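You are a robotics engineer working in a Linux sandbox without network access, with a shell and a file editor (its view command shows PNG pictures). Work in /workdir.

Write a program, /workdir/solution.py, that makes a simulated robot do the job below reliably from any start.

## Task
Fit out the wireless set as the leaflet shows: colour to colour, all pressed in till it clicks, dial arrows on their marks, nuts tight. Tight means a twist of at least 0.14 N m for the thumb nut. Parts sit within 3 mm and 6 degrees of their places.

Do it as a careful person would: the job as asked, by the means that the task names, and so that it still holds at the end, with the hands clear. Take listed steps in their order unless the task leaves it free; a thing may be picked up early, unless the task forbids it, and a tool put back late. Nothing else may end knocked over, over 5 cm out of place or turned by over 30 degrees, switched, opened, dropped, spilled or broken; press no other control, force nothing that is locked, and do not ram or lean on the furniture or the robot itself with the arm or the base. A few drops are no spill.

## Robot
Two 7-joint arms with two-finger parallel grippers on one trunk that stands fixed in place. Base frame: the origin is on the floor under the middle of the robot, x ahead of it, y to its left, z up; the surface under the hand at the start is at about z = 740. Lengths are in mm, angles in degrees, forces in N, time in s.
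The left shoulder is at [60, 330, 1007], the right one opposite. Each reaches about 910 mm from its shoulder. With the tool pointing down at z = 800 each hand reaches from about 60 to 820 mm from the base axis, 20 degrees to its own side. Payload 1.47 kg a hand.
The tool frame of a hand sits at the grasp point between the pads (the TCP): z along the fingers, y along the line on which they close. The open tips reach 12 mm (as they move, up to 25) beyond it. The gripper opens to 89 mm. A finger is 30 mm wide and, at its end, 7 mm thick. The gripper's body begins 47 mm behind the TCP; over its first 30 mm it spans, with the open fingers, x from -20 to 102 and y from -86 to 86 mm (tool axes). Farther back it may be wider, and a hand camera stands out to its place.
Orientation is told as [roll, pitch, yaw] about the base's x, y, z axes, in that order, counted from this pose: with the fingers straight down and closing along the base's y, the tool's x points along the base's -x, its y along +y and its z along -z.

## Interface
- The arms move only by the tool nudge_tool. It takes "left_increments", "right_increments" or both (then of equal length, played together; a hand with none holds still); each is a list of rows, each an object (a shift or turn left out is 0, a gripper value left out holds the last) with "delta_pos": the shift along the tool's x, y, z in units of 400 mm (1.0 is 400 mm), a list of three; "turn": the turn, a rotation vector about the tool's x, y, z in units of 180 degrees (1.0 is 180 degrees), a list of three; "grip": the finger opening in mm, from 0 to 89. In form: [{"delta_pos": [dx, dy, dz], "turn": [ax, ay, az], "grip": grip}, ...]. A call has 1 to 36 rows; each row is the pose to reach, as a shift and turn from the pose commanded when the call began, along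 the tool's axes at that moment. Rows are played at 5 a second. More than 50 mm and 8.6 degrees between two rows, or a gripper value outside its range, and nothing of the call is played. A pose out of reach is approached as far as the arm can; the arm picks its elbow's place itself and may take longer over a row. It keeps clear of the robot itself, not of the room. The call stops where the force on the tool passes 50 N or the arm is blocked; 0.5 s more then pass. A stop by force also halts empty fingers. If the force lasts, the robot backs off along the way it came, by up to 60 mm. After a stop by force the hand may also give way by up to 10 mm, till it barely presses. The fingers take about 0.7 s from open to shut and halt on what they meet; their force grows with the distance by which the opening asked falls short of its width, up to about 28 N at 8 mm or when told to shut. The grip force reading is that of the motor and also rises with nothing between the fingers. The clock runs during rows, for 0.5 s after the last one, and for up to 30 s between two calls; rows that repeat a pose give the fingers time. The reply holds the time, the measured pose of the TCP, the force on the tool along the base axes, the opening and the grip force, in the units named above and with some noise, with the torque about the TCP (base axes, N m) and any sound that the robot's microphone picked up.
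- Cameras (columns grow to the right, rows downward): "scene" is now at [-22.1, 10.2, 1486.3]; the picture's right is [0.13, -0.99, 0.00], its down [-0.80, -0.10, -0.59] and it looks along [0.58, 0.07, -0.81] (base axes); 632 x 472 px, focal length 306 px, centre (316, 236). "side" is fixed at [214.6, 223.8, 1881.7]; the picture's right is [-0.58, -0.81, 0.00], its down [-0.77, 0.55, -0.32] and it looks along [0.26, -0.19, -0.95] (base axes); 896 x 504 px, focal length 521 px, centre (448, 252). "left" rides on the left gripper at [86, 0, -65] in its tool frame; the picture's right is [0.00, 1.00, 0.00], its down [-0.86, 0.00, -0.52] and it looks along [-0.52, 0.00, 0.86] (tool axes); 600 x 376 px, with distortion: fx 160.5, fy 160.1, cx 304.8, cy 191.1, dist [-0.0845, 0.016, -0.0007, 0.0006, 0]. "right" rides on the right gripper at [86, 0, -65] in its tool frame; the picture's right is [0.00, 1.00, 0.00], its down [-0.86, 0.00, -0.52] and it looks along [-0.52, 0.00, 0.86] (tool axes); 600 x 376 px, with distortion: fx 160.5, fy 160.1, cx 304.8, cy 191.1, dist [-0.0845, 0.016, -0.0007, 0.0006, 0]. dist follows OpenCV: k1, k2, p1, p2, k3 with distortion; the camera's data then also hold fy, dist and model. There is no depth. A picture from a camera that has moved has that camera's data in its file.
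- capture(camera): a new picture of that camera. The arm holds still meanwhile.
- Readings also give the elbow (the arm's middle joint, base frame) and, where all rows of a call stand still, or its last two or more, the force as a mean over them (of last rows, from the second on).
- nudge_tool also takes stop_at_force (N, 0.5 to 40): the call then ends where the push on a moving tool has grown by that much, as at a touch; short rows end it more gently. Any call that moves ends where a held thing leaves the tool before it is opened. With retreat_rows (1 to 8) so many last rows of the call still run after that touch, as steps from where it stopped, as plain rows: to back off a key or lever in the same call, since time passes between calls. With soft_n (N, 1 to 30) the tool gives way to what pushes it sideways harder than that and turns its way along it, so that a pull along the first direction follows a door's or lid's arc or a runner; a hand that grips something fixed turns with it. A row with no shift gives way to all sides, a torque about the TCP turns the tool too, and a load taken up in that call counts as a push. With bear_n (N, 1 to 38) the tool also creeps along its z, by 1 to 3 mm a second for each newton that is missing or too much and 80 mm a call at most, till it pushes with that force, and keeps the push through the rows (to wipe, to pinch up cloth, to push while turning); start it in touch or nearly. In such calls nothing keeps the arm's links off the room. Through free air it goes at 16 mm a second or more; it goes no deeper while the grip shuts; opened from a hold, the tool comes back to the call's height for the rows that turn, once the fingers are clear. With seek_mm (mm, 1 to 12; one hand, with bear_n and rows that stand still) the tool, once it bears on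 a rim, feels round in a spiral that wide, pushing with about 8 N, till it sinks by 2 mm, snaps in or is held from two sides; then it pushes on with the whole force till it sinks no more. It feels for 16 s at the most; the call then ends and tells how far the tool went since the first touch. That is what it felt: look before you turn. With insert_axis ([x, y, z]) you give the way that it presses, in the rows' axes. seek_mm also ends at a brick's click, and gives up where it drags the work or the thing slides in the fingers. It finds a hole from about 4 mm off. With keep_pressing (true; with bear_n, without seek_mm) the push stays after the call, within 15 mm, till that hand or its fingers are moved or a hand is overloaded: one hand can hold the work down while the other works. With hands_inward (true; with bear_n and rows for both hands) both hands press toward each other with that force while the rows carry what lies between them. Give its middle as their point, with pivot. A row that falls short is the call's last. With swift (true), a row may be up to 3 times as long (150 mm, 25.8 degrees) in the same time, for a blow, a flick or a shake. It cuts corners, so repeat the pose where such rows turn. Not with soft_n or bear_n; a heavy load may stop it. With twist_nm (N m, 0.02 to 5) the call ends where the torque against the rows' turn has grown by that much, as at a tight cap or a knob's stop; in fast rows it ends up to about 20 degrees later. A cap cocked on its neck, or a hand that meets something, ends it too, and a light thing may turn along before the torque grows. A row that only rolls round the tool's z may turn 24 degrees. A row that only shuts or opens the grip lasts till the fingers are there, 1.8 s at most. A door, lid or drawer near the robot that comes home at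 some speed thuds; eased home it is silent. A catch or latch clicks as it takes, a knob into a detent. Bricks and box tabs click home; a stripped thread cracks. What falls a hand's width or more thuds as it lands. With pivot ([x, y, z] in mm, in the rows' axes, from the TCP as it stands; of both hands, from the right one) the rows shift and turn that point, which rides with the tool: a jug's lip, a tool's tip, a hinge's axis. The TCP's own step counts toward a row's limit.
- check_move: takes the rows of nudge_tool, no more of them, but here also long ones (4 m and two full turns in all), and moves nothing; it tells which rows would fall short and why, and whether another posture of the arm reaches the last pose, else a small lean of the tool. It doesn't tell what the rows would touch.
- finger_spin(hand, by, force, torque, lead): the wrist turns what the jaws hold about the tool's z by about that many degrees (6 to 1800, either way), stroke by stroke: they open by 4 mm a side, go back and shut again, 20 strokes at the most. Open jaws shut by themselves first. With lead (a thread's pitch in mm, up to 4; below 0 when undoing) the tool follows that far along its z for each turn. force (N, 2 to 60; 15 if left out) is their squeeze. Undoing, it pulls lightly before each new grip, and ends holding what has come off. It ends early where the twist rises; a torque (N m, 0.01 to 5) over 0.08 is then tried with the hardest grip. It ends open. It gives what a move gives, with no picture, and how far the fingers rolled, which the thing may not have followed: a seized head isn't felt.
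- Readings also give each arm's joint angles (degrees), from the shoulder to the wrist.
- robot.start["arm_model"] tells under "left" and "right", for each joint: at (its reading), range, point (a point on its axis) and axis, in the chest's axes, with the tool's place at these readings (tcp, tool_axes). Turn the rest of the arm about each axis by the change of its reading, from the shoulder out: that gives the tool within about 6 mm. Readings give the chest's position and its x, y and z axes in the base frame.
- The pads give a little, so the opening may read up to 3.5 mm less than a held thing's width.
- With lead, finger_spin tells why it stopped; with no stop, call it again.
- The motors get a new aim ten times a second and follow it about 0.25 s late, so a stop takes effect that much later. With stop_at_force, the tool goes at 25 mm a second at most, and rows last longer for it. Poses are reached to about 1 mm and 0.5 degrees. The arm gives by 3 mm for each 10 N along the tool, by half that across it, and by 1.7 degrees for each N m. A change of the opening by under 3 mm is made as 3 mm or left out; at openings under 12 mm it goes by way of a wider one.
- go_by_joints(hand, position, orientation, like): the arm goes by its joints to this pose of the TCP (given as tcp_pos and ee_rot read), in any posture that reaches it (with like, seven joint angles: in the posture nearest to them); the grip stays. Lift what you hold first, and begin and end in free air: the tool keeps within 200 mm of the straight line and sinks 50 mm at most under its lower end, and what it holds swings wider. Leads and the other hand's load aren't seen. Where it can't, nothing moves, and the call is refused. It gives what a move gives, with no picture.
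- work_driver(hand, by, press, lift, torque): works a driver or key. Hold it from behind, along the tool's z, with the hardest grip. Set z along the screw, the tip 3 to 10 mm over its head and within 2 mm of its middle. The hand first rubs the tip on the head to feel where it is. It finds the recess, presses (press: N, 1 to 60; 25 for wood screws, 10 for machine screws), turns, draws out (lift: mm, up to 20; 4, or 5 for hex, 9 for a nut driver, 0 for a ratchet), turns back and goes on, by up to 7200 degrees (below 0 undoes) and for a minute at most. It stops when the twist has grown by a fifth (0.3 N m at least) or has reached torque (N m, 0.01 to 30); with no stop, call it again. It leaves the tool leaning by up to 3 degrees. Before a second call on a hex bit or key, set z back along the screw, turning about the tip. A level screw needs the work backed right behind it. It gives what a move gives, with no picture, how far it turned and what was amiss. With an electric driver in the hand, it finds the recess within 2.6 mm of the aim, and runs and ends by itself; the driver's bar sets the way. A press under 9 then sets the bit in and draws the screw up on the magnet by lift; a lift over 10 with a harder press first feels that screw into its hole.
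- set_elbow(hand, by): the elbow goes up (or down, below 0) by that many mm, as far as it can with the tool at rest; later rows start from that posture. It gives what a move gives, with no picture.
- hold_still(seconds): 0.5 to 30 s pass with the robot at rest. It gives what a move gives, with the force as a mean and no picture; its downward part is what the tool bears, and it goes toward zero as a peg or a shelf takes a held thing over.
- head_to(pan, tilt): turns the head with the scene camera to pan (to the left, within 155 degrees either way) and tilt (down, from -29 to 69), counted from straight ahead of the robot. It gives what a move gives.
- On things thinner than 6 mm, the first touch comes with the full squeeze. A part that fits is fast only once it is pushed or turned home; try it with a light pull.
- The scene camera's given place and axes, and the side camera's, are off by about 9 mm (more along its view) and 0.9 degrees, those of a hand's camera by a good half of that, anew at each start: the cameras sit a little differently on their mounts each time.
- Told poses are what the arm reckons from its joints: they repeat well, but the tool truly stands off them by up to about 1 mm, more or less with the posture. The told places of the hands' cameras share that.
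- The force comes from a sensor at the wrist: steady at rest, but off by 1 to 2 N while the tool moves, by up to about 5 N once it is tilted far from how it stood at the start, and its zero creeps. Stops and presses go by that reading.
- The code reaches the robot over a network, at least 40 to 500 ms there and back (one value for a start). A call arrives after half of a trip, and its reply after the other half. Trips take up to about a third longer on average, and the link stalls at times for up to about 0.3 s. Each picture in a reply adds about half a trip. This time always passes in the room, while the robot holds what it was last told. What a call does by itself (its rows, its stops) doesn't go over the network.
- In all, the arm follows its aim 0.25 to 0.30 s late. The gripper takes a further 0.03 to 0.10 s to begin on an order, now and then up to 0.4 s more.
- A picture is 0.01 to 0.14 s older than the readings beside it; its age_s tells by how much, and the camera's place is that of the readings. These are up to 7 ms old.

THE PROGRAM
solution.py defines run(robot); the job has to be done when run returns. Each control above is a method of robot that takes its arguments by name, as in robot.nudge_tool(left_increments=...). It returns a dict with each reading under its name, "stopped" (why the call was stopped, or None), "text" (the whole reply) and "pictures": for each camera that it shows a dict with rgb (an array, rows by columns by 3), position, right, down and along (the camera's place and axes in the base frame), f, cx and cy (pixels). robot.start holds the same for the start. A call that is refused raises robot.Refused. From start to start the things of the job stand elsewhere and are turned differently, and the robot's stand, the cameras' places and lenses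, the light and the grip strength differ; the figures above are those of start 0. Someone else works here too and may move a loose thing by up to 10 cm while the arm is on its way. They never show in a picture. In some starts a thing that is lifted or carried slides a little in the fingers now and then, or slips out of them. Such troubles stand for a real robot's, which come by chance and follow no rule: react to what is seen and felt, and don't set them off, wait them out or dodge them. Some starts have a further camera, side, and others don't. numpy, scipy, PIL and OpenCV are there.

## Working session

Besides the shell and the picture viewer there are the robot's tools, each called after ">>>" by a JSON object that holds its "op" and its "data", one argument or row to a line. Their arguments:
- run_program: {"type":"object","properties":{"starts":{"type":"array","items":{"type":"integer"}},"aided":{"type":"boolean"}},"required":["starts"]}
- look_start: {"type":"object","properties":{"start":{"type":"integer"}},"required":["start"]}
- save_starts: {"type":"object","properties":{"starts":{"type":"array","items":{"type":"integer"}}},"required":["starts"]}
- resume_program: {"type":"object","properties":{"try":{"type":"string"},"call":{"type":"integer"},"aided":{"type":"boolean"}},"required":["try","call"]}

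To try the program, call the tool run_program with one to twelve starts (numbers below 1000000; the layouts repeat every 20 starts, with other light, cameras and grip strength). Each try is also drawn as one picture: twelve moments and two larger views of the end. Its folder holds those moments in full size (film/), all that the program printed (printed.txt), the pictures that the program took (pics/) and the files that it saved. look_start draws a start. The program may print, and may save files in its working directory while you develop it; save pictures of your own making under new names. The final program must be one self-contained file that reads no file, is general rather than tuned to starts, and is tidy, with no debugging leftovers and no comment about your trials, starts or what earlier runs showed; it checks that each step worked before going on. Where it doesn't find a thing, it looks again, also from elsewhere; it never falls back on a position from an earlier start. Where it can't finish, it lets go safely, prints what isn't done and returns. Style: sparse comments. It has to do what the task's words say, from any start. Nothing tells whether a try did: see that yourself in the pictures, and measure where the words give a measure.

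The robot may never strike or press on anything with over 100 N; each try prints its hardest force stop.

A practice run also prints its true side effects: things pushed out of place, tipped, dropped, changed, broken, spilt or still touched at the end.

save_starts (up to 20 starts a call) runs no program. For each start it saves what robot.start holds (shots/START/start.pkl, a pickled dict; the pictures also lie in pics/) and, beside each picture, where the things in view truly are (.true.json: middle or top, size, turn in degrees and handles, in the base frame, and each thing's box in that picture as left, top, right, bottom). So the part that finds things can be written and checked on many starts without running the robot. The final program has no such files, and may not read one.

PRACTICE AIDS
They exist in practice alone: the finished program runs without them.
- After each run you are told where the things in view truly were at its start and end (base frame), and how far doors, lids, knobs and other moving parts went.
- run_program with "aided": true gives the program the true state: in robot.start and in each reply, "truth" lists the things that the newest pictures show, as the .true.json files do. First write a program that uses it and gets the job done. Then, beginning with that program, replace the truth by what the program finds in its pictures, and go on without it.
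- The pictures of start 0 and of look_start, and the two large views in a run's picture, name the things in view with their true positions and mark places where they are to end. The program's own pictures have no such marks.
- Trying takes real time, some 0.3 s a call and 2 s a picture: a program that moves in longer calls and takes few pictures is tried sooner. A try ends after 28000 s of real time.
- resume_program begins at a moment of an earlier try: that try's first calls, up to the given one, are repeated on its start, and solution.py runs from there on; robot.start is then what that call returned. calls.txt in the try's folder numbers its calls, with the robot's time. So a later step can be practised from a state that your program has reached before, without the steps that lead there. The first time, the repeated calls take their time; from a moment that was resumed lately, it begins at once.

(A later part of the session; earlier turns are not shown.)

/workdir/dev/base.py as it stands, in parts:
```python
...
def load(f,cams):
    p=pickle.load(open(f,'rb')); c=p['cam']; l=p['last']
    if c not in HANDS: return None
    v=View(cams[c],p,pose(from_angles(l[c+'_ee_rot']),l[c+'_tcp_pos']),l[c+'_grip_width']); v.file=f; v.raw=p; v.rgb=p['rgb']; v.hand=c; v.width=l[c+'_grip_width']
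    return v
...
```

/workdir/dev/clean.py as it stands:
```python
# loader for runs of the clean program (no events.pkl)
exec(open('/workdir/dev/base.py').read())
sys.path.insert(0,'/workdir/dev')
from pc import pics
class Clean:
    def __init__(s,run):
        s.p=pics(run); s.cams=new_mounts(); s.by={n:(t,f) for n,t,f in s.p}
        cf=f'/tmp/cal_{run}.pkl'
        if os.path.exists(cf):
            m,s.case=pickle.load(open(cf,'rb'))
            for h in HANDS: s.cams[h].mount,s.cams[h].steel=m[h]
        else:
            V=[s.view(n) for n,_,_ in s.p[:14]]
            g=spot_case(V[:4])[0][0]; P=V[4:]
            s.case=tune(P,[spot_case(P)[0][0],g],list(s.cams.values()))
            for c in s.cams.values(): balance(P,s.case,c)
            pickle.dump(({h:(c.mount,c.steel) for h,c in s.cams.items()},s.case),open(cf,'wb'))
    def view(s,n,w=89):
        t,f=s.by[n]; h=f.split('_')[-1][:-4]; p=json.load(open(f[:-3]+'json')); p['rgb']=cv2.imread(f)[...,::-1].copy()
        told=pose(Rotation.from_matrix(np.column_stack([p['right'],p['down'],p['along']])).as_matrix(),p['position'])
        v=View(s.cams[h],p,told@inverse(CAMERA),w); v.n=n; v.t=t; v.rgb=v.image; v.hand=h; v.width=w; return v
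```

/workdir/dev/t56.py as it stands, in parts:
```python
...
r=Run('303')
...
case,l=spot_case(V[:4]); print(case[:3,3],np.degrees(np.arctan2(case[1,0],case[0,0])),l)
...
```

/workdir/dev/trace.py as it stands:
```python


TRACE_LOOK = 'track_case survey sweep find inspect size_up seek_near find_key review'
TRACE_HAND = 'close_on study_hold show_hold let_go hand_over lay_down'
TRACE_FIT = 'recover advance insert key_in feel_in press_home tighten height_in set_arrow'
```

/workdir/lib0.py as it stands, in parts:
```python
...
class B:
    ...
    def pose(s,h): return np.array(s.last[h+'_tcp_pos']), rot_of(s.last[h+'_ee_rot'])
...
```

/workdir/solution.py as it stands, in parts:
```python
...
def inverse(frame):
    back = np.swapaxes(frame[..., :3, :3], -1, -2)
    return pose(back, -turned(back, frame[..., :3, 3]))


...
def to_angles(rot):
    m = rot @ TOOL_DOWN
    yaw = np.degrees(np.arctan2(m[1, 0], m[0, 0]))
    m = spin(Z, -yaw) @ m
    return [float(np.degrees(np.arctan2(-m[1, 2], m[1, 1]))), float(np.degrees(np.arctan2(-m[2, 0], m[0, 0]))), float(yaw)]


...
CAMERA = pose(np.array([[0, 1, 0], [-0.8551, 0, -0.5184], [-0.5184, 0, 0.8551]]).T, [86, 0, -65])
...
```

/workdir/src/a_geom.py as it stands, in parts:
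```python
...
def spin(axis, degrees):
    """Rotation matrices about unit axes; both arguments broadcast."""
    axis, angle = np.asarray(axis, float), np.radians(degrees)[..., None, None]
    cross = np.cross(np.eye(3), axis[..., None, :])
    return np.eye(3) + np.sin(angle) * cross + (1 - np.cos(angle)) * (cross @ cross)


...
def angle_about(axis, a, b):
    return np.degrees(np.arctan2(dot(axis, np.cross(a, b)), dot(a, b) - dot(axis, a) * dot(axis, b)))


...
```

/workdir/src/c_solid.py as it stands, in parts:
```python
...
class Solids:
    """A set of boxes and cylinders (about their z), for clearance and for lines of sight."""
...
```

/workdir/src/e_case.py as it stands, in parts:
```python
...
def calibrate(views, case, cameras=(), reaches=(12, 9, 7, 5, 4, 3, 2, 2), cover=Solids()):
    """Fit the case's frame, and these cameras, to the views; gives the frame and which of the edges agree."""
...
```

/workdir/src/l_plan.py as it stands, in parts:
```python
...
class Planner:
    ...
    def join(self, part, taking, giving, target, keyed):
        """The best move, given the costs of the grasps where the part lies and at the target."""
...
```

View /workdir/runs/027_start1218/film.png

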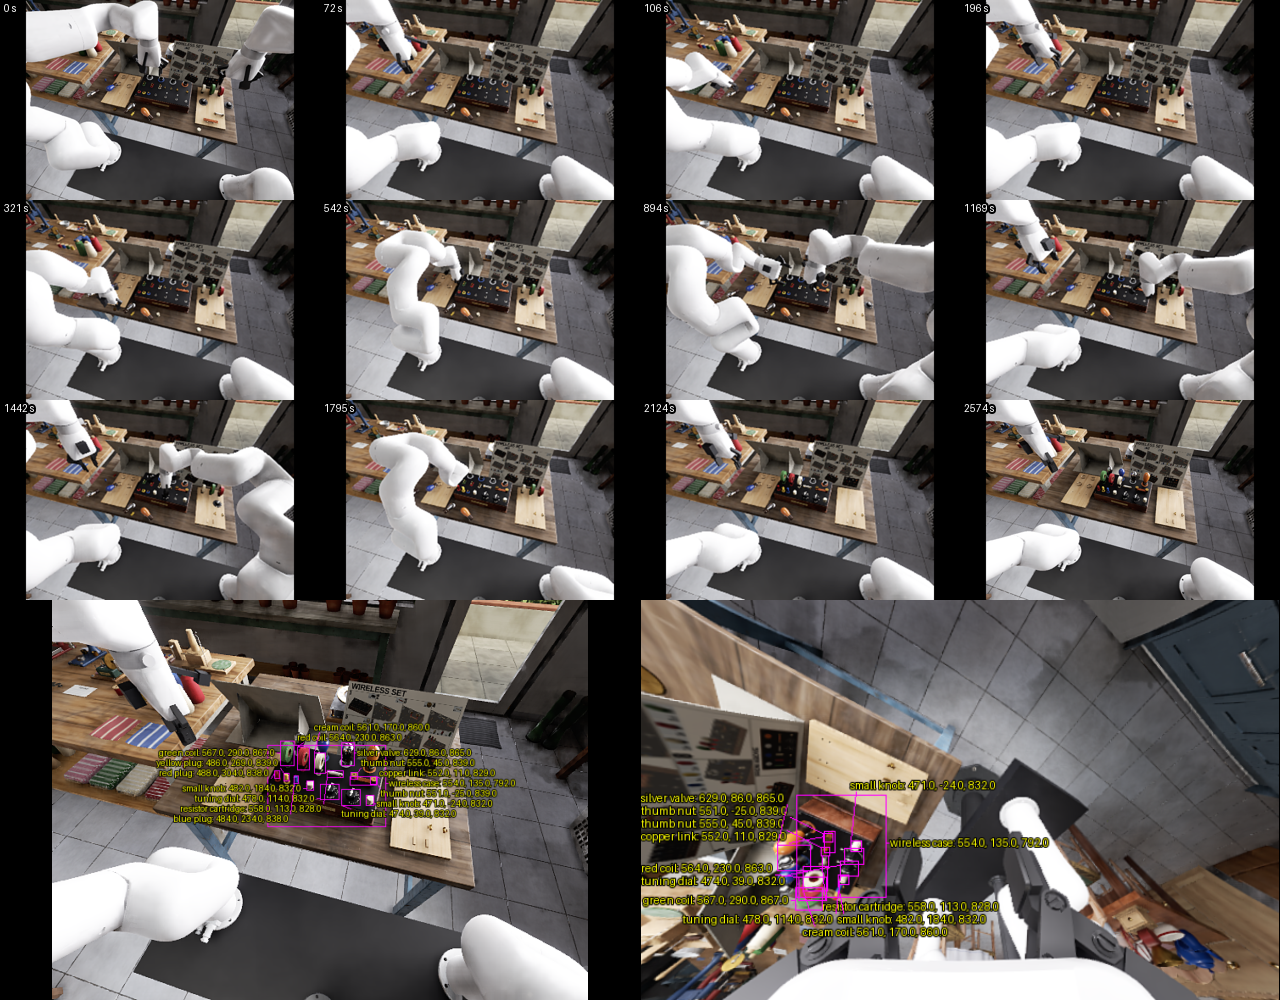

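```bash
cd /workdir && cat > dev/when.py <<'E'
exec(open('/workdir/dev/clean.py').read())
run=sys.argv[1]; c=Clean(run)
A=c.case; B=pose(spin(Z,float(sys.argv[4]))@A[:3,:3],A[:3,3]+(float(sys.argv[2]),float(sys.argv[3]),0))
out=[]
for n,t,f in c.p:
    j=json.load(open(f[:-3]+'json'))
    if np.linalg.norm(np.array(j['position'][:2])-A[:2,3])>260: continue
    v=c.view(n); r=[]
    for g in (A,B):
        try:
            s,ag=calibrate([v],g,(),(5,3,2),Solids()); r.append((ag.sum(),s))
        except Exception as e: r.append((0,g))
    k,s=max(r,key=lambda x:x[0])
    if k>60: out.append(f"{n}:{(s-A)[0,3]:.0f},{(s-A)[1,3]:.0f},{angle_about(Z,A[:3,0],s[:3,0]):.0f}")
print(' '.join(out))
E
python dev/when.py 027_start1218 9 5 -3
```

```text
11:-0,-0,-0 14:-0,-0,-0 17:-0,0,-0 20:0,-0,-0 22:0,-1,-0 25:-0,1,-0 28:-0,0,0 31:-0,1,0 34:0,-0,-0 37:0,1,-0 40:0,-0,0 42:0,-0,0 44:0,-1,0 73:0,0,0 76:-0,-0,0 79:-0,-0,0 169:-1,1,-0 178:-0,1,-0 181:0,1,0 199:0,-1,-0 217:0,-1,-0 220:1,0,-0 243:-1,-0,0 248:1,-0,-0 257:-0,-1,0 265:-3,-5,-0 270:0,-1,0 275:-1,-0,0 279:-0,-1,-0 311:-0,-4,-0 322:0,1,0 339:0,1,0 341:-0,1,0 359:-0,1,0 367:0,0,0 379:0,1,0 417:-0,1,0 452:0,1,-0 472:8,6,-3 479:9,6,-3 501:10,6,-3 510:9,7,-3 513:10,6,-3 530:9,6,-3 534:9,4,-3 543:10,5,-3 558:9,6,-3 560:9,6,-3 562:10,5,-3 564:9,6,-3 567:9,7,-3 570:9,6,-3 573:9,5,-3 581:9,5,-3 593:7,5,-3 596:9,4,-3 623:10,6,-3 629:10,6,-3 631:9,6,-3 633:9,6,-3 654:10,6,-3 668:9,6,-3 671:9,5,-3 692:8,6,-3 708:9,6,-3 723:9,6,-3 726:9,5,-3 759:9,6,-3 800:9,5,-3 815:9,4,-3 826:9,5,-3 829:9,4,-3 832:9,5,-3 836:9,6,-3 845:10,5,-3 878:9,3,-2 926:9,5,-3 960:9,5,-3 974:9,5,-3 977:9,5,-3 1015:9,6,-3 1018:9,6,-3 1084:9,5,-3 1148:9,5,-3 1220:10,5,-3 1312:9,6,-3
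```

```bash
cd /workdir && sed -n 448,482p runs/027_start1218/calls.txt | tr '\n' ';'; python dev/pc.py 027_start1218 450 502 3 0.9; python - <<'E'
exec(open('/workdir/dev/clean.py').read())
c=Clean('027_start1218')
for n,t,f in c.p:
    if 450<=n<=545:
        v=c.view(n); T=v.told@inverse(CAMERA); print(n,v.hand,T[:3,3].round(),np.round(to_angles(T[:3,:3])),'z',T[:3,2].round(2),'x',T[:3,0].round(2))
E
cat runs/025_start1130/solution.py | head -30
```

```text
448 1034.6 s nudge_tool;449 1036.6 s go_by_joints;450 1038.4 s go_by_joints;451 1040.2 s nudge_tool;452 1040.3 s capture;453 1042.1 s go_by_joints;454 1047.2 s go_by_joints;455 1047.3 s capture;456 1049.1 s go_by_joints;457 1050.6 s go_by_joints;458 1052.0 s go_by_joints;459 1053.4 s go_by_joints;460 1056.1 s go_by_joints;461 1058.0 s go_by_joints;462 1059.8 s go_by_joints;463 1062.6 s go_by_joints;464 1064.9 s go_by_joints;465 1066.2 s go_by_joints;466 1068.3 s go_by_joints;467 1070.3 s go_by_joints;468 1071.4 s go_by_joints;469 1074.5 s go_by_joints;470 1076.4 s go_by_joints;471 1078.2 s go_by_joints;472 1078.3 s capture;473 1080.8 s go_by_joints;474 1080.9 s capture;475 1082.6 s go_by_joints;476 1084.8 s go_by_joints;477 1087.2 s go_by_joints;478 1090.7 s go_by_joints;479 1090.8 s capture;480 1092.7 s go_by_joints;481 1093.7 s nudge_tool;482 1094.5 s nudge_tool;452 right [469. -33. 875.] [ -0.   0. -15.] z [-0. -0. -1.] x [-0.97  0.26  0.  ]
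455 left [404. 188. 980.] [ 85.  -0. 151.] z [-0.48 -0.87 -0.09] x [ 0.88 -0.48 -0.  ]
472 left [391.  59. 890.] [   0.   86. -180.] z [ 1.   -0.   -0.07] x [0.07 0.   1.  ]
474 left [394.   2. 893.] [  -2.   86. -122.] z [ 0.5   0.86 -0.06] x [0.03 0.05 1.  ]
479 right [428.  61. 990.] [ -0.   0. -45.] z [-0.  0. -1.] x [-0.71  0.7   0.  ]
489 left [404. 187. 980.] [ 85.   0. 151.] z [-0.48 -0.87 -0.09] x [ 0.88 -0.48  0.  ]
501 left [410.  91. 891.] [  0.  86. 120.] z [ 0.5  -0.87 -0.07] x [ 0.03 -0.06  1.  ]
510 right [428.  61. 990.] [ -0.  -0. -46.] z [-0. -0. -1.] x [-0.7   0.71 -0.  ]
513 right [467. -29. 872.] [ -0. -12. -60.] z [ 0.1  -0.18 -0.98] x [-0.49  0.85 -0.2 ]
517 left [ 493.  162. 1020.] [-180.  -71.   59.] z [-0.48 -0.82  0.32] x [-0.16 -0.28 -0.95]
527 left [ 386.  203. 1049.] [-60.   1.  49.] z [ 0.65 -0.58 -0.5 ] x [-0.66 -0.75  0.01]
530 right [428.  61. 990.] [ -0. -12. -45.] z [ 0.15 -0.14 -0.98] x [-0.69  0.69 -0.21]
534 right [509.  73. 880.] [  11.   75. -165.] z [ 0.96  0.06 -0.26] x [0.25 0.07 0.97]
537 left [ 499.  118. 1077.] [   1.  -84. -141.] z [-0.76 -0.64 -0.11] x [ 0.08  0.07 -0.99]
540 left [455. 182. 951.] [-110.   -0.   29.] z [ 0.45 -0.83  0.34] x [-0.88 -0.48 -0.  ]
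543 left [ 481.  168. 1034.] [ 60.   1. 111.] z [-0.81 -0.31 -0.5 ] x [ 0.36 -0.93  0.01]
545 right [429.  60. 990.] [ 11.  75. 151.] z [ 0.73 -0.63 -0.26] x [ 0.23 -0.13  0.97]
"""Fit out the wireless set: link, nuts, cartridge, knobs, dials, plugs, coils, valves."""
import itertools
from contextlib import suppress
from copy import copy
from dataclasses import dataclass, field
from functools import cached_property

import cv2
import numpy as np
from scipy import ndimage
from scipy.optimize import least_squares
from scipy.sparse.csgraph import dijkstra
from scipy.spatial.transform import Rotation

X, Y, Z = np.eye(3)
HANDS = ("left", "right")
TOOL_DOWN = np.diag([-1.0, 1.0, -1.0])


class Trouble(Exception):
    """A step did not work out."""


# ---------------------------------------------------------------- geometry

def unit(v):
    v = np.asarray(v, float)
    return v / np.maximum(np.linalg.norm(v, axis=-1, keepdims=True), 1e-12)
```

View /workdir/v/a.png

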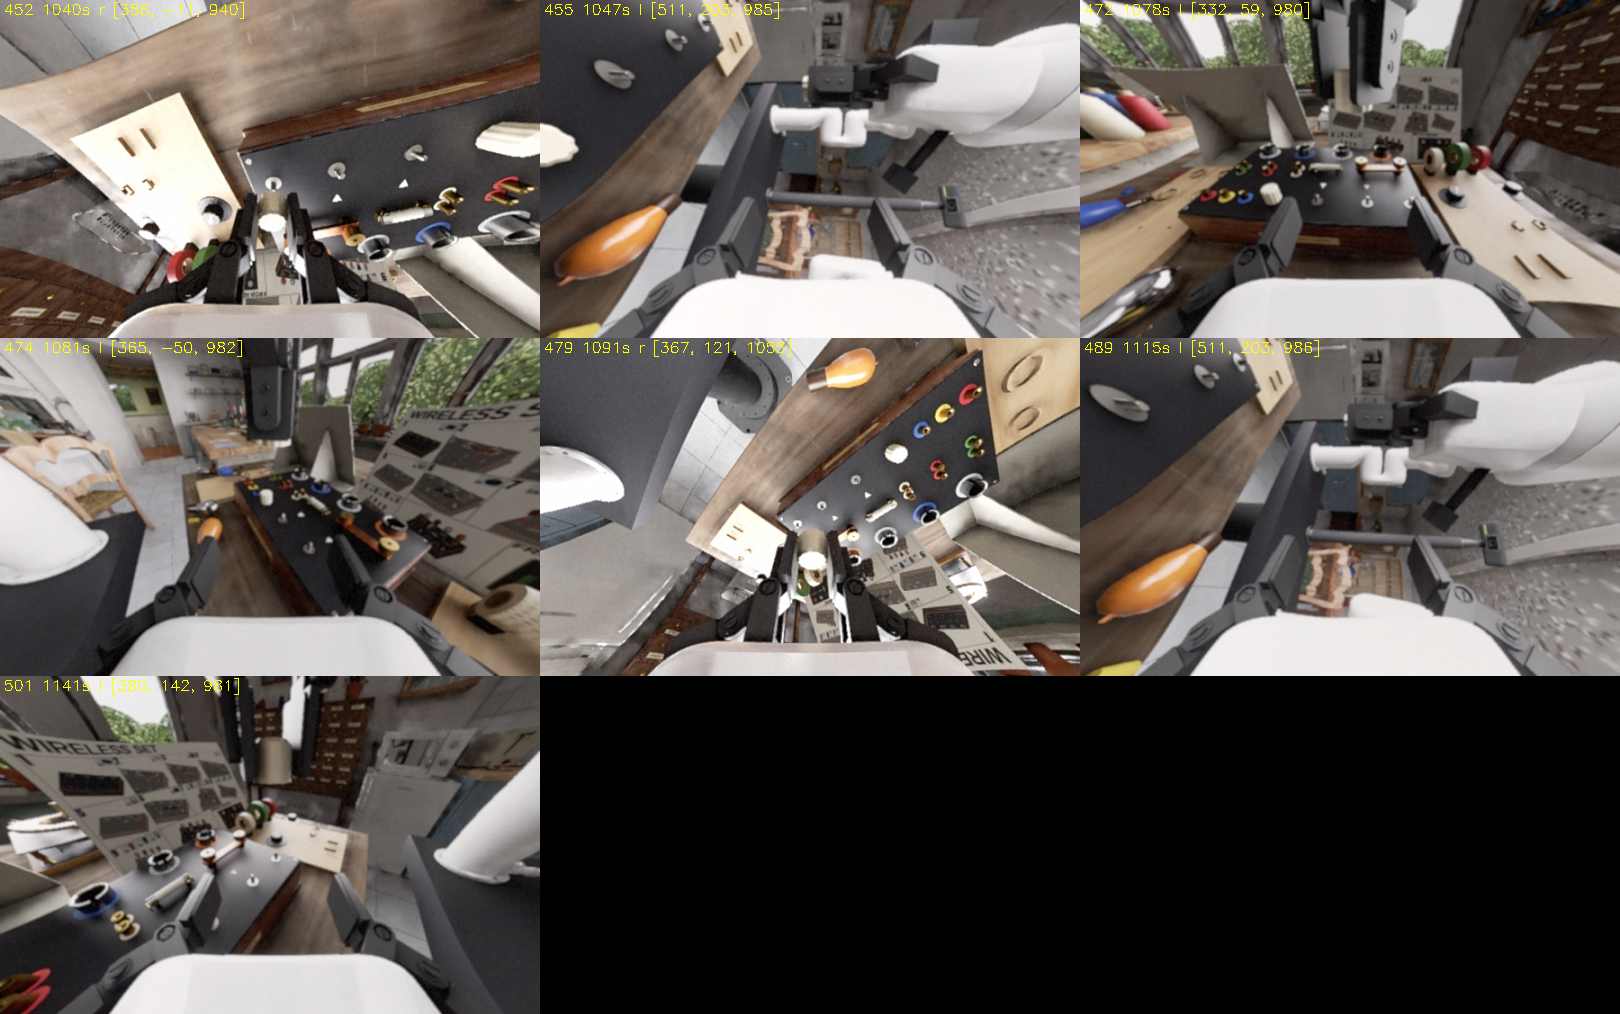

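```bash
cd /workdir && cat > dev/probe.py <<'E'
def run(robot):
    print("\n".join(l for l in robot.start["text"].splitlines() if l.startswith(("stopped","left_tcp","left_ee","left_contact","left_wrist","left_joint","left_elbow","right_tcp","right_ee","right_contact","right_joint","right_elbow","heard","time")) or "stopped" in l))
E
cp dev/probe.py solution.py
```

```text
(no output)
```

>>> {"op": "resume_program", "data": {
  "try": "027_start1218",
  "call": 463,
  "aided": true
}}

```text
start 1218: the program ran to its end; ended at 1059 s after 0 calls; force stops 0; side effects: wireless knob is still touched; picture: runs/028_start1218/film.png
truly, at the start (base frame, mm): wireless case middle [545.0, 130.0, 792.0], turned -90.0 degrees; copper link middle [400.0, -211.0, 766.0], turned -89.0 degrees; thumb nut middle [327.0, 432.0, 747.0], turned -47.0 degrees; thumb nut middle [606.0, 337.0, 747.0], turned -157.0 degrees; resistor cartridge middle [465.0, -265.0, 766.0], turned -89.0 degrees; small knob middle [363.0, 130.0, 751.0], turned 119.0 degrees; small knob middle [323.0, -144.0, 751.0], turned -79.0 degrees; tuning dial middle [544.0, -160.0, 767.0], turned -124.0 degrees; tuning dial middle [575.0, -342.0, 751.0], turned -56.0 degrees; red plug middle [636.0, 592.0, 747.0], turned 159.0 degrees; yellow plug middle [331.0, 300.0, 747.0], turned -101.0 degrees; blue plug middle [575.0, 644.0, 747.0], turned 123.0 degrees; green coil middle [640.0, -206.0, 792.0], turned -89.0 degrees; red coil middle [642.0, -268.0, 788.0], turned -89.0 degrees; cream coil middle [639.0, -144.0, 784.0], turned -89.0 degrees; silver valve middle [411.0, 651.0, 759.0], turned -124.0 degrees
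truly, at the end (base frame, mm): wireless case middle [545.0, 130.0, 792.0], turned -90.0 degrees; copper link middle [549.0, 6.0, 829.0], turned -90.0 degrees; thumb nut middle [550.0, 40.0, 839.0], turned -152.0 degrees; thumb nut middle [550.0, -30.0, 839.0], turned 52.0 degrees; resistor cartridge middle [550.0, 109.0, 828.0], turned 90.0 degrees; small knob middle [429.0, 59.0, 972.0], turned 69.0 degrees; small knob middle [470.0, 175.0, 832.0], turned 131.0 degrees; tuning dial middle [544.0, -160.0, 767.0], turned -124.0 degrees; tuning dial middle [575.0, -342.0, 751.0], turned -56.0 degrees; red plug middle [636.0, 592.0, 747.0], turned 159.0 degrees; yellow plug middle [331.0, 300.0, 747.0], turned -101.0 degrees; blue plug middle [575.0, 644.0, 747.0], turned 123.0 degrees; green coil middle [640.0, -206.0, 792.0], turned -89.0 degrees; red coil middle [642.0, -268.0, 788.0], turned -89.0 degrees; cream coil middle [639.0, -144.0, 784.0], turned -89.0 degrees; silver valve middle [411.0, 651.0, 759.0], turned -124.0 degrees
time: 1058.6
left_tcp_pos: [555.5, 177.2, 1079.3]
left_ee_rot: [-92.5, -63.4, 12.8]
left_contact_force: [-0.9, 2.9, -1.1]
left_wrist_torque: [-0.15, -0.03, 0.06]
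left_joint angles: [-61.4, 12.7, 53.6, 123.1, 84.4, 82.5, 76.0]
left_elbow: [143.1, 392.8, 1285.9]
right_tcp_pos: [428.7, 59.7, 990.4]
right_ee_rot: [-0.3, 0.2, -44.8]
right_contact_force: [-0.9, -1.4, -0.7]
right_joint angles: [40.2, 12.3, 7.0, 97.8, -1.3, 70.2, -87.7]
right_elbow: [142.9, -252.1, 1282.1]
```

```bash
cd /workdir; cp dev/solution_027.py solution.py; cat dev/fake.py | head -120
```

```text
# kinematic dry run with perception stubbed: python dev/fake.py N
exec(open('/workdir/dev/base.py').read())
n=int(sys.argv[1]); os.makedirs(f'/tmp/fake{n}',exist_ok=True); os.chdir(f'/tmp/fake{n}')
exec(open('/workdir/dev/trace.py').read()); SUBSETS=None; exec(compile(open('/workdir/dev/wrap.py').read(),'/workdir/dev/wrap.py','exec'))
ROOM,FOUND=pickle.load(open(f'/workdir/ds/found{n}.pkl','rb'))
class Fake:
    class Refused(Exception): pass
    def __init__(s):
        s.start=pickle.load(open(f'/workdir/shots/{n}/start.pkl','rb')); s.st={k:v for k,v in s.start.items() if k.startswith(HANDS)}; s.t=0
        s.K={h:Kinematics(s.start['arm_model'][h],pose(np.array(s.start['chest axes']).T,s.start['chest position'])) for h in HANDS}
        s.T={h:pose(from_angles(s.st[h+'_ee_rot']),s.st[h+'_tcp_pos']) for h in HANDS}
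    def put(s,h,T,q=None):
        q0=np.array(s.st[h+'_joint angles']) if q is None else np.array(q); _,Q,_=s.K[h].postures(T[None],.5)
        d=np.abs(Q-q0).max(1) if len(Q) else [999]
        if np.min(d)>30: log('FAKE UNREACHED',fr(T),np.min(d)); return False
        s.T[h]=T; s.st[h+'_joint angles']=Q[d.argmin()].tolist(); s.st[h+'_tcp_pos']=T[:3,3].tolist(); s.st[h+'_ee_rot']=to_angles(T[:3,:3]); return True
    def reply(s,text='',stopped=None): return dict(s.st,time=s.t,text=text,stopped=stopped)
    def nudge_tool(s,**kw):
        for h in HANDS:
            rows=kw.get(h+'_increments')
            if not rows: continue
            assert len(rows)<=36,len(rows); T0=s.T[h]; s.t+=len(rows)*.2+.5
            for r in rows:
                if not s.put(h,T0@twist(np.r_[np.array(r.get('delta_pos',[0,0,0]))*400,np.array(r.get('turn',[0,0,0]))*180])): break
                if 'grip' in r: s.st[h+'_grip_width']=r['grip'] if r['grip']>0 or len(rows)>1 else WANT[0]
            if 'bear_n' in kw:
                s.t+=14; s.put(h,shifted(s.T[h],-WANT[1]*Z)); return s.reply('heard: snap' if WANT[2] else '')
        return s.reply()
    def go_by_joints(s,hand,position,orientation,like):
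        s.t+=np.abs(np.array(like)-s.st[hand+'_joint angles']).max()/55+1.2; s.put(hand,pose(from_angles(orientation),position),like); return s.reply()
    def finger_spin(s,hand,**k): s.t+=140; s.put(hand,shifted(s.T[hand],-4*Z)); return s.reply('','torque')
    def capture(s,camera):
        C=s.T[camera]@CAMERA; return dict(text='',pictures={camera:dict(s.start['pictures'][camera],position=C[:3,3],right=C[:3,0],down=C[:3,1],along=C[:3,2])})
WANT=[0,0,0]
_c=Handler.close_on
def close_on(self,part,grip,*a): WANT[0]=grip.width-1; return _c(self,part,grip,*a)
Handler.close_on=close_on
_i=Fitter.insert
def insert(self,arm,seat,target): WANT[1]=seat.entry+3; WANT[2]=seat.kind.name not in('link','nut','knob','dial'); return _i(self,arm,seat,target)
Fitter.insert=insert
def touch(self,depth,force=4): self.nudge(shifted(self.aim,-(depth-8.5)*Z)); self.stopped='force'
def push(self,force,depth=12): self.state['clicks']+=1; return 4
Arm.touch,Arm.push=touch,push
spot_case=lambda v,*a:([ROOM.case],.4); find_tray=lambda v,c,e:ROOM.trays[(e+1)//2]; balance=lambda *a:None
calibrate=lambda v,c,*a:(c,np.ones(50,bool)); tune=lambda v,g,c:g[0]
def measure(self,v): self.near,self.right,self.left,self.far,self.extras=ROOM.near,ROOM.right,ROOM.left,ROOM.far,ROOM.extras
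def measure_back(self,v,c): self.back,self.stands=ROOM.back,ROOM.stands
Room.measure,Room.measure_back=measure,measure_back
def find_parts(parts,*a):
    for p in parts:
        for i,(k,f,s) in enumerate(FOUND):
            if k==p.kind.name: p.frame,p.score=f,s; del FOUND[i]; break
_refine=refine
def refine(shape,frames,views,*a): _refine(shape,frames,views,*a); return frames
match=lambda k,f,*a:np.full(len(f),.6); polish=lambda k,f,*a:(f[0],.6); fit_at=lambda k,p,pl,*a:(pose(),0); best_spin=lambda k,f,*a:(f,.6)
run(Fake())
```

```bash
cd /workdir && cat dev/base.py; cat dev/wrap.py; sed -n 1,60p src/h_room.py; cat src/b_kin.py; grep -n "def gripper_solids" -A14 src/*.py
```

```text
import pickle,glob,time,sys,json,os
for _f in sorted(glob.glob('/workdir/src/*.py')):
    exec(compile(open(_f).read(),_f,'exec'))
np.set_printoptions(precision=2,suppress=True,linewidth=170)
def new_mounts(): return {c:Camera() for c in ('left','right')}
def load(f,cams):
    p=pickle.load(open(f,'rb')); c=p['cam']; l=p['last']
    if c not in HANDS: return None
    v=View(cams[c],p,pose(from_angles(l[c+'_ee_rot']),l[c+'_tcp_pos']),l[c+'_grip_width']); v.file=f; v.raw=p; v.rgb=p['rgb']; v.hand=c; v.width=l[c+'_grip_width']
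    return v
def ortho(v,F,x0,x1,y0,y1,z,s):
    xs,ys=np.meshgrid(np.arange(x0,x1,1/s),np.arange(y1,y0,-1/s))
    P=carry(F,np.stack([xs,ys,xs*0+z],-1).reshape(-1,3)).reshape(xs.shape+(3,))
    return v.sample(v.project(P))
def save(f,rgb): cv2.imwrite(f,np.clip(rgb,0,255).astype(np.uint8)[...,::-1])
def tile(ims,cols):
    H=max(i.shape[0] for i in ims); W=max(i.shape[1] for i in ims)
    ims=[cv2.copyMakeBorder(np.ascontiguousarray(i),0,H-i.shape[0],0,W-i.shape[1],cv2.BORDER_CONSTANT) for i in ims]
    while len(ims)%cols: ims.append(ims[0]*0)
    return np.vstack([np.hstack(ims[r:r+cols]) for r in range(0,len(ims),cols)])

def dataset(n,kinds=('low',)):
    M,F=pickle.load(open(f'/workdir/ds/cal{n}.pkl','rb'))
    V=[load(f,M) for f in sorted(glob.glob(f'/workdir/ds/{n}/shot_*.pkl')) if any(k in f for k in kinds)]
    V=[v for v in V if v]
    T=pickle.load(open(f'/workdir/ds/truth{n}.pkl','rb'))
    return V,F,T

def draw(v,shape,frame,R=None,size=160,g=.7,label=''):
    c=frame[:3,3]; R=R or np.abs(shape.skin[:,:3]).max()*1.35+4; s=size/2/R
    d=unit(c-v.eye); r=unit(np.cross(d,Z)); u=np.cross(r,d)
    xs,ys=np.meshgrid((np.arange(size)-size/2)/s,(size/2-np.arange(size))/s)
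    im=cv2.remap(v.rgb,v.project(c+xs[...,None]*r+ys[...,None]*u).astype(np.float32),None,cv2.INTER_CUBIC); im=(255*(im/255.)**g).astype(np.uint8)
    P=sightlines(shape,frame[None],v,Solids())[1]-v.eye; P=P/(P@d)[:,None]*np.linalg.norm(c-v.eye)
    for x,y in zip(P@r,P@u): cv2.circle(im,(int((size/2+x*s)*16),int((size/2-y*s)*16)),10,(0,255,0),-1,cv2.LINE_AA,4)
    if label: cv2.putText(im,label,(2,11),0,.38,(255,0,255),1)
    return im
def kind_of(name):
    for k in SHAPES:
        if k in name: return k
def nearest_views(V,c,cover,n=6):
    W=[v for v in V if v.shows(c[None]+8*Z,cover)[0]]
    return sorted(W,key=lambda v:np.linalg.norm(v.eye-c))[:n]

class Run:
    def __init__(s,name):
        s.dir=sorted(glob.glob(f'/workdir/runs/*{name}'))[-1]; d=s.d=pickle.load(open(s.dir+'/events.pkl','rb')); s.events=d['events']
        s.cams={h:Camera(*d['cams'][h]) for h in HANDS}; r=d['room']; s.room=Room(r['case'],r['trays']); s.start=d['start']
        s.room.__dict__.update({k:(Solids(*v) if k in('extras','back','holders','stands') else v) for k,v in r.items()}); s.room.stands=s.room.stands if 'stands' in r else s.room.back
        s.ids=sorted(d['views']); s.files=sorted((f[:-4] for f in glob.glob(s.dir+'/pics/*.png') if '/000_' not in f),key=lambda f:int(f.split('/')[-1].split('_')[0]))
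    def view(s,n):
        h,tool,w=s.d['views'][n]; f=s.files[s.ids.index(n)]; assert f.endswith(h); p=json.load(open(f+'.json')); p['rgb']=cv2.imread(f+'.png')[...,::-1].copy()
        v=View(s.cams[h],p,tool,w); v.n=n; v.rgb=v.image; v.hand=h; v.width=w; return v
    def views(s,a,b): return [s.view(n) for n in s.ids if a<n<=b]
    def named(s,name): return [e for e in s.events if e['name']==name]
    def parts(s,e): return [Part(KINDS[k],f,sc,True if st else None) for _,k,f,sc,st in e['parts']]
def zoom(v,c,R,size=330,g=.7,label=''):
    s=size/2/R; d=unit(c-v.eye); r=unit(np.cross(d,Z)); u=np.cross(r,d)
    xs,ys=np.meshgrid((np.arange(size)-size/2)/s,(size/2-np.arange(size))/s)
    im=cv2.remap(v.rgb,v.project(c+xs[...,None]*r+ys[...,None]*u).astype(np.float32),None,cv2.INTER_CUBIC); im=(255*(im/255.)**g).astype(np.uint8)
    if label: cv2.putText(im,label,(2,11),0,.38,(255,0,255),1)
    return im
def arms_of(r):
    class R: start=r.start
    st=dict(r.start,clicks=0); return [Arm(R,h,st) for h in HANDS]
def put(arm,q,w):
    st=arm.state; t=arm.kin.forward(np.array(q,float))[0]; st[arm.hand+'_joint angles']=q; st[arm.hand+'_ee_rot']=to_angles(t[:3,:3]); st[arm.hand+'_tcp_pos']=t[:3,3]; st[arm.hand+'_grip_width']=w
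def wire(v,solids,im=None,col=(0,255,0)):
    im=v.image.copy() if im is None else im
    for f,h,rd in zip(solids.frames,solids.halves,solids.rounded):
        if rd: L=[np.c_[circle(40)[:,:2]*h[0],np.full(40,s*h[2])] for s in (-1,1)]
        else:
            c=np.array(list(itertools.product((-1,1),repeat=3)))*h; L=[np.linspace(c[i],c[j],150) for i in range(8) for j in range(i) if bin(i^j).count('1')==1]
        P=carry(f,np.concatenate(L)); P=P[unit(P-v.eye)@v.frame[:3,2]>.3]
        for x,y in v.project(P):
            if 0<=x<600 and 0<=y<376: im[int(y),int(x)]=col
    return im


# ================================================================ DEV WRAPPER
import os, pickle, time, traceback, functools
np.set_printoptions(precision=1, suppress=True, linewidth=200)
LOG = open('log.txt', 'w'); EVENTS = []; DEPTH = [0]; STATE = {'n': 0, 't': 0, 'truth': [], 'job': None}
def log(*a): print(' ' * DEPTH[0] + ' '.join(map(str, a)), file=LOG, flush=True)
def claim(n=40):
    for k in range(n):
        try: os.close(os.open(f'/tmp/claim_{k}', os.O_CREAT | os.O_EXCL)); return k
        except FileExistsError: pass
    return 0
class Proxy:
    def __init__(s, r): s.r = r; s.start = r.start; s.Refused = r.Refused
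    def __getattr__(s, name):
        def f(**kw):
            t = time.time(); STATE['n'] += 1
            if STATE['t'] > 4800: raise RuntimeError('too long')
            try: r = getattr(s.r, name)(**kw)
            except s.r.Refused as e:
                log('REFUSED', name, str(e)[:90], *([np.round(kw['like']), 'from', np.round(STATE['q' + kw['hand']])] if 'like' in kw else [])); raise
            if r.get('truth'): STATE['truth'] = r['truth']
            if name == 'capture': return r
            STATE['t'] = r['time']; STATE.update({'q' + h: r[h + '_joint angles'] for h in HANDS})
            if 'like' in kw and np.abs(np.subtract(kw['like'], STATE['q' + kw['hand']])).max() > 8: log('STRAYED', np.round(kw['like']), np.round(STATE['q' + kw['hand']]))
            h = kw.get('hand') or ('left' if 'left_increments' in kw else 'right')
            extra = [l[:110] for l in r['text'].split('\n') if l and not l.startswith(('left_', 'right_', 'time', 'chest', 'head pan', 'stopped', 'truth')) and 'joints allow' not in l and 'camera moved' not in l]
            opts = {k: v for k, v in kw.items() if k in ('stop_at_force', 'bear_n', 'seek_mm', 'twist_nm', 'by')}
            log(f"#{STATE['n']} {name[:5]} {h[0]} t={r['time']:.0f}", np.array(r[h + '_tcp_pos']), np.round(r[h + '_ee_rot']), 'F', np.array(r[h + '_contact_force']), 'g', r[h + '_grip_width'],
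                opts or '', (r['stopped'] or '').replace('stopped in row','row').replace('; the commanded pose is now the measured one','').replace(' hand)',')')[:70], extra or '', '%.0fs' % (time.time() - t))
            return r
        return f
def fr(f):
    if f is None: return 'None'
    return f"{f[:3, 3]} z{(f[:3, 2] * 100).round().astype(int)} x{np.degrees(np.arctan2(f[1, 0], f[0, 0])):.0f}"
def truth_of(part):
    if part.frame is None: return ''
    c = [t for t in STATE['truth'] if 'centre' in t and part.kind.name in t['name']]
    if not c: return ''
    t = min(c, key=lambda t: np.linalg.norm(t['centre'] - part.frame[:3, 3]))
    return f"| T-off {np.array(t['centre']) - part.frame[:3, 3]} " + ' '.join(f'{k}={t[k]}' for k in t if k in ('turn', 'tilt', 'turn_deg', 'tilt_deg', 'yaw'))
def brief(x):
    if isinstance(x, Part): return f'<{x.kind.name} {fr(x.frame)} s={x.score:.2f} {truth_of(x)}>'
    if isinstance(x, Arm): return x.hand + (' ' + brief(x.load) if x.load else '')
    if isinstance(x, Seat): return f'seat {x.kind.name}'
    if isinstance(x, Grip): return f'grip {x.arm.hand} w{x.width:.0f} {fr(x.frame)}'
    if isinstance(x, Move): return f'move {x.cost:.1f} {[brief(g) for g in x.grips]} -> {fr(x.target)} {"SEAT" if x.seat else "REST"}'
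    if isinstance(x, View): return f'v{x.n}'
    if isinstance(x, Kind): return x.name
    if isinstance(x, np.ndarray): return fr(x) if x.shape == (4, 4) else str(x) if x.size < 5 else f'arr{x.shape}'
    if isinstance(x, (list, tuple)): return '[' + ' '.join(map(brief, x[:5])) + ']'
    if isinstance(x, float): return f'{x:.2f}'
    if isinstance(x, Solids): return ''
    return str(x)[:60]
def plain(x):
    if isinstance(x, Part): return ('part', x.kind.name, x.frame, x.score, x.seat is not None)
    if isinstance(x, Arm): return ('arm', x.hand, x.tool, x.width, x.hold, plain(x.load), x.q)
    if isinstance(x, View): return ('view', x.n)
    if isinstance(x, Seat): return ('seat', x.kind.name, x.frame)
    if isinstance(x, Kind): return ('kind', x.name)
    if isinstance(x, Grip): return ('grip', x.arm.hand, x.frame, x.width)
    if isinstance(x, Move): return ('move', x.cost, plain(x.grips), x.target, x.seat is not None)
    if isinstance(x, (list, tuple)): return [plain(y) for y in x]
    if isinstance(x, Solids): return None
    return x
def dump():
    j = STATE['job']
    if j and j.room:
        r = j.room; sol = lambda s: (s.frames, s.halves, s.rounded)
        pickle.dump(dict(events=EVENTS, views=VIEWS, cams={a.hand: (a.camera.mount, a.camera.steel) for a in j.arms},
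                         room=dict(holders=sol(r.holders), case=r.case, trays=r.trays, extras=sol(r.extras), back=sol(r.back), stands=sol(r.stands), near=r.near, far=r.far, left=r.left, right=r.right),
                         start={k: v for k, v in j.arms[0].robot.start.items() if k != 'pictures'}), open('events.pkl', 'wb'))
def traced(owner, name, after=True):
    f = getattr(owner, name) if owner else globals()[name]
    @functools.wraps(f)
    def g(*a, **k):
        args = a[1:] if owner else a
        if owner in (Fitter, Lookout, Handler): STATE['job'] = a[0]
        before = [brief(x) for x in args]; log('>', name, *before); DEPTH[0] += 1; c = time.process_time()
        ev = dict(name=name, n0=STATE['n'], args=plain(args), parts=plain(STATE['job'].parts) if STATE['job'] else None); EVENTS.append(ev)
        try:
            r = f(*a, **k)
        except Trouble as e:
            DEPTH[0] -= 1; log('!', name, 'TROUBLE', e); ev.update(n1=STATE['n'], trouble=str(e)); dump(); raise
        DEPTH[0] -= 1; ev.update(n1=STATE['n'], after=plain(args), result=plain(r), truth=STATE['truth'])
        if after: log('<', name, '' if r is None else brief(r), *[brief(x) for x, b in zip(args, before) if brief(x) != b], 'cpu %.1f' % (time.process_time() - c))
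        if name in ('advance', 'survey'): dump()
        return r
    setattr(owner, name, g) if owner else globals().__setitem__(name, g)
VIEWS = {}
_capture = Arm.capture
def capture(self):
    v = _capture(self); v.n = STATE['n']; VIEWS[v.n] = (self.hand, v.tool, self.width)
    off = np.linalg.norm(v.told[:3, 3] - (v.tool @ CAMERA)[:3, 3])
    return v
Arm.capture = capture
_init = Trouble.__init__
def _trouble(self, *a): _init(self, *a); log('~', str(a[0])[:100]) if 'refused' not in a[0] else None
Trouble.__init__ = _trouble
for _n in TRACE_LOOK.split(): traced(Lookout, _n)
for _n in TRACE_FIT.split(): traced(Fitter, _n)
for _n in TRACE_HAND.split(): traced(Handler, _n)
traced(None, 'fit_hold')
for _n in ('route', 'put_aside', 'in_the_way', 'snatch'): traced(Planner, _n)
traced(None, 'best_spin'); traced(Arm, 'push')
_leaflet, _run = leaflet, run
def run(robot):
    k = claim(); log('BEGIN', k, time.strftime('%X'), os.getcwd())
    try:
        if SUBSETS:
            seats = leaflet(); seats = [seats[i] for i in SUBSETS[k % len(SUBSETS)]]
            Fitter(Proxy(robot)).fit_out(seats)
            print([(s.kind.name, s.done) for s in seats])
        else: _run(Proxy(robot))
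    except Exception:
        log(traceback.format_exc()); print(traceback.format_exc()[-500:])
    dump()
    import resource
    log('END', time.strftime('%X'), 'cpu %.0f' % time.process_time(), 'rss', resource.getrusage(resource.RUSAGE_SELF).ru_maxrss // 1024, 't', STATE['t'])
# ---------------------------------------------------------------- the work place

LEVEL = np.diag([0.01, 0.01, 1e5, 1e5, 1e5, 0.01])
TRAY_SHAPE, RACK_SHAPE = Shape(20).block((-160, 160), (-95, 95), (-16, 0), "pine"), Shape(6)
for ring in itertools.product((36, 121), (-42.5, 42.5)):
    RACK_SHAPE.lathe([(20.5, 0, "pine"), (20.5, 6, "pine"), (15, 6, "pine"), (15, 0, "pine")], pose(pos=[*ring, 0]))


def blend(views, points, read, cover, reach=1e4, wanted=None):
    """The mean of what read(view, pixels) gives at each point, the near views counting most, and its weight."""
    total, weight = 0, np.zeros(points.shape[:-1] + (1,), np.float32)
    for view in views:
        distance = np.linalg.norm(points - view.eye, axis=-1)
        seen = distance < reach
        if wanted:
            seen[seen] = wanted(view.eye, points[seen])
        seen[seen] = view.shows(points[seen], cover)
        trust = (250 / np.maximum(distance[seen, None], 220)) ** 3
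        values = read(view, view.project(points[seen])[:, None])
        total = total + np.zeros(points.shape[:-1] + values.shape[1:], np.float32)
        total[seen] += trust * values
        weight[seen] += trust
    return total / (weight + 0.01), weight[..., 0]


def painted(*paints):
    return lambda view, pixels: view.paint(pixels, np.array([PAINTS.index(paint) for paint in paints]))


def corners_of(solids):
    signs = np.array(list(itertools.product((-1, 1), repeat=3)))
    return carry(solids.frames, solids.halves[:, None] * signs).reshape(-1, 3)


def leaning_wall(x, right, left):
    """What bounds a card stand whose foot begins at x."""
    return box((0, 400), (right, left), (0, 268)).moved(pose(spin(Y, 9), [x, 0, TABLE]))


def stepped_wall(starts, ys):
    cuts = np.r_[0, np.nonzero(np.diff(starts))[0] + 1, len(ys) - 1]
    return union(leaning_wall(starts[a], ys[a] - 5, ys[b] + 5) for a, b in zip(cuts, cuts[1:]))


def hollow_stand(x, middle):
    """A card stand from behind: the foot, which begins at x, the board that leans over it, and two gussets."""
    sides = (middle - 216, middle + 216)
    board = box((0, 90), sides, (-300, 5)).moved(pose(spin(Y, -29), [x + 28, 0, 1003]))
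    return board + box((x, x + 200), sides, (0, TABLE + 3)) + union(leaning_wall(x, y - 12, y + 12) for y in (middle - 126, middle + 126))


def find_tray(views, case, end, step=5):
    """The frame of the top of the tray beyond this end of the case: the oblong of pale pine that stands out best."""
    def pale(view, pixels):
        return (painted("pine")(view, pixels) + ramp(view.tones(pixels)[0] + 0.4, 1.0)) / 2

    middle, (a, b), best = case @ pose(spin(Z, 90), [340 * end, 0, TRAY]), (160 // step, 95 // step), (-9, None)
    for yaw in range(-21, 22, 3):
        frame = middle @ pose(spin(Z, yaw))
        layer, weight = blend(views, level_grid(frame, 300, 220, 0, step), pale, CASE.moved(case))

# ---------------------------------------------------------------- arm kinematics

class Kinematics:
    """Forward and closed-form inverse kinematics of a 7-joint arm with a ball shoulder."""

    def __init__(self, model, chest):
        points, axes, frame = [], [], chest
        for point, axis, at in zip(model["point"], unit(model["axis"]), model["at"]):
            points.append(carry(frame, [point])[0])
            axes.append(frame[:3, :3] @ axis)
            frame = frame @ self.hinge(np.array(point), axis, -at)
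        self.points, self.axes = np.array(points), np.array(axes)
        self.tool = frame @ pose(Rotation.from_matrix(np.array(model["tool_axes"]).T).as_matrix(), model["tcp"])
        self.low, self.high = np.array(model["range"], float).T
        self.shoulder = self.points[0]

    @staticmethod
    def hinge(point, axis, degrees):
        rot = spin(axis, degrees)
        return pose(rot, point - rot @ point)

    def forward(self, q):
        """Tool poses and the seven joints' places for joint angles q[..., 7]."""
        q, frame, places = np.asarray(q, float), np.eye(4), []
        for k in range(7):
            frame = frame @ self.hinge(self.points[k], self.axes[k], q[..., k])
            places.append(turned(frame[..., :3, :3], self.points[k]) + frame[..., :3, 3])
        return frame @ self.tool, np.stack(places, axis=-2)

    def postures(self, tools, step=10.0):
        """All postures for tool poses [n, 4, 4], the last joint sampled: pose index, angles, slack in reach."""
        w, p = self.axes, self.points
        rolls = np.arange(self.low[6] + 5, self.high[6] - 4, step)
        rest = (tools @ inverse(self.tool))[:, None] @ self.hinge(p[6], w[6], -rolls)
        reach = turned(rest[..., :3, :3], p[4]) + rest[..., :3, 3] - self.shoulder
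        upper, fore = self.shoulder - p[3], p[4] - p[3]
        a, b, span = np.linalg.norm(upper), np.linalg.norm(fore), np.linalg.norm(reach, axis=-1)
        index, k = np.nonzero((span < a + b - 1) & (span > 150))
        rest, reach, span, q7 = rest[index, k, :3, :3], reach[index, k], span[index, k], rolls[k]
        middle, folded = (self.low + self.high) / 2, angle_about(w[3], fore, upper)
        q4 = folded + np.sign(wrap(middle[3] - folded)) * np.degrees(np.arccos((a * a + b * b - span ** 2) / (2 * a * b)))
        bend, line, axis6 = spin(w[3], q4), unit(reach), rest @ w[5]
        base = align(bend @ fore - upper, line)
        axis5 = turned(base, bend @ w[4])
        along = dot(axis5, line) * dot(axis6, line)
        c, s = dot(axis5, axis6) - along, dot(np.cross(line, axis5), axis6)
        ratio = -along / np.maximum(np.hypot(c, s), 1e-9)
        found = []
        for side, lean in itertools.product((1, -1), (1, -1)):
            ball = spin(line, np.degrees(np.arctan2(s, c) + side * np.arccos(np.clip(ratio, -1, 1)))) @ base
            q2 = lean * angle_between(ball @ w[2], w[2])
            tip = spin(w[1], q2)
            q1 = angle_about(w[0], tip @ w[2], ball @ w[2])
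            q3 = angle_about(w[2], w[1], turned(np.swapaxes(spin(w[0], q1) @ tip, 1, 2), ball @ w[1]))
            wrist = np.swapaxes(ball @ bend, 1, 2) @ rest
            q5 = angle_about(w[4], w[5], wrist @ w[5])
            q6 = angle_about(w[5], w[4], turned(spin(w[4], -q5), wrist @ w[4]))
            q = wrap(np.c_[q1, q2, q3, q4, q5, q6, q7] - middle) + middle
            good = (np.abs(ratio) <= 1) & (self.margin(q) > 0)
            found.append((index[good], q[good], (a + b - span)[good]))
        return [np.concatenate(column) for column in zip(*found)]

    def margin(self, q):
        return np.min(np.minimum(q - self.low, self.high - q), axis=-1)

src/c_solid.py:78:def gripper_solids(width):
src/c_solid.py-79-    tip, half = tip_reach(width), width / 2
src/c_solid.py-80-    solids = box((-21, 21), (-49, 49), (-140, -47))
src/c_solid.py-81-    for side in (-1, 1):
src/c_solid.py-82-        solids += box((-15, 15), (side * half, side * (half + 8)), (tip - 42, tip))
src/c_solid.py-83-        solids += box((-13, 13), (side * (half - 1), side * (half + 17)), (tip - 70, tip - 42))
src/c_solid.py-84-        solids += box((-10, 10), (side * half, side * (half + 29)), (-75, tip - 53))
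src/c_solid.py-85-        solids += box((-10, 10), (side * half, side * (half + 42)), (-75, tip - 63))
src/c_solid.py-86-    return solids
src/c_solid.py-87-
src/c_solid.py-88-
```

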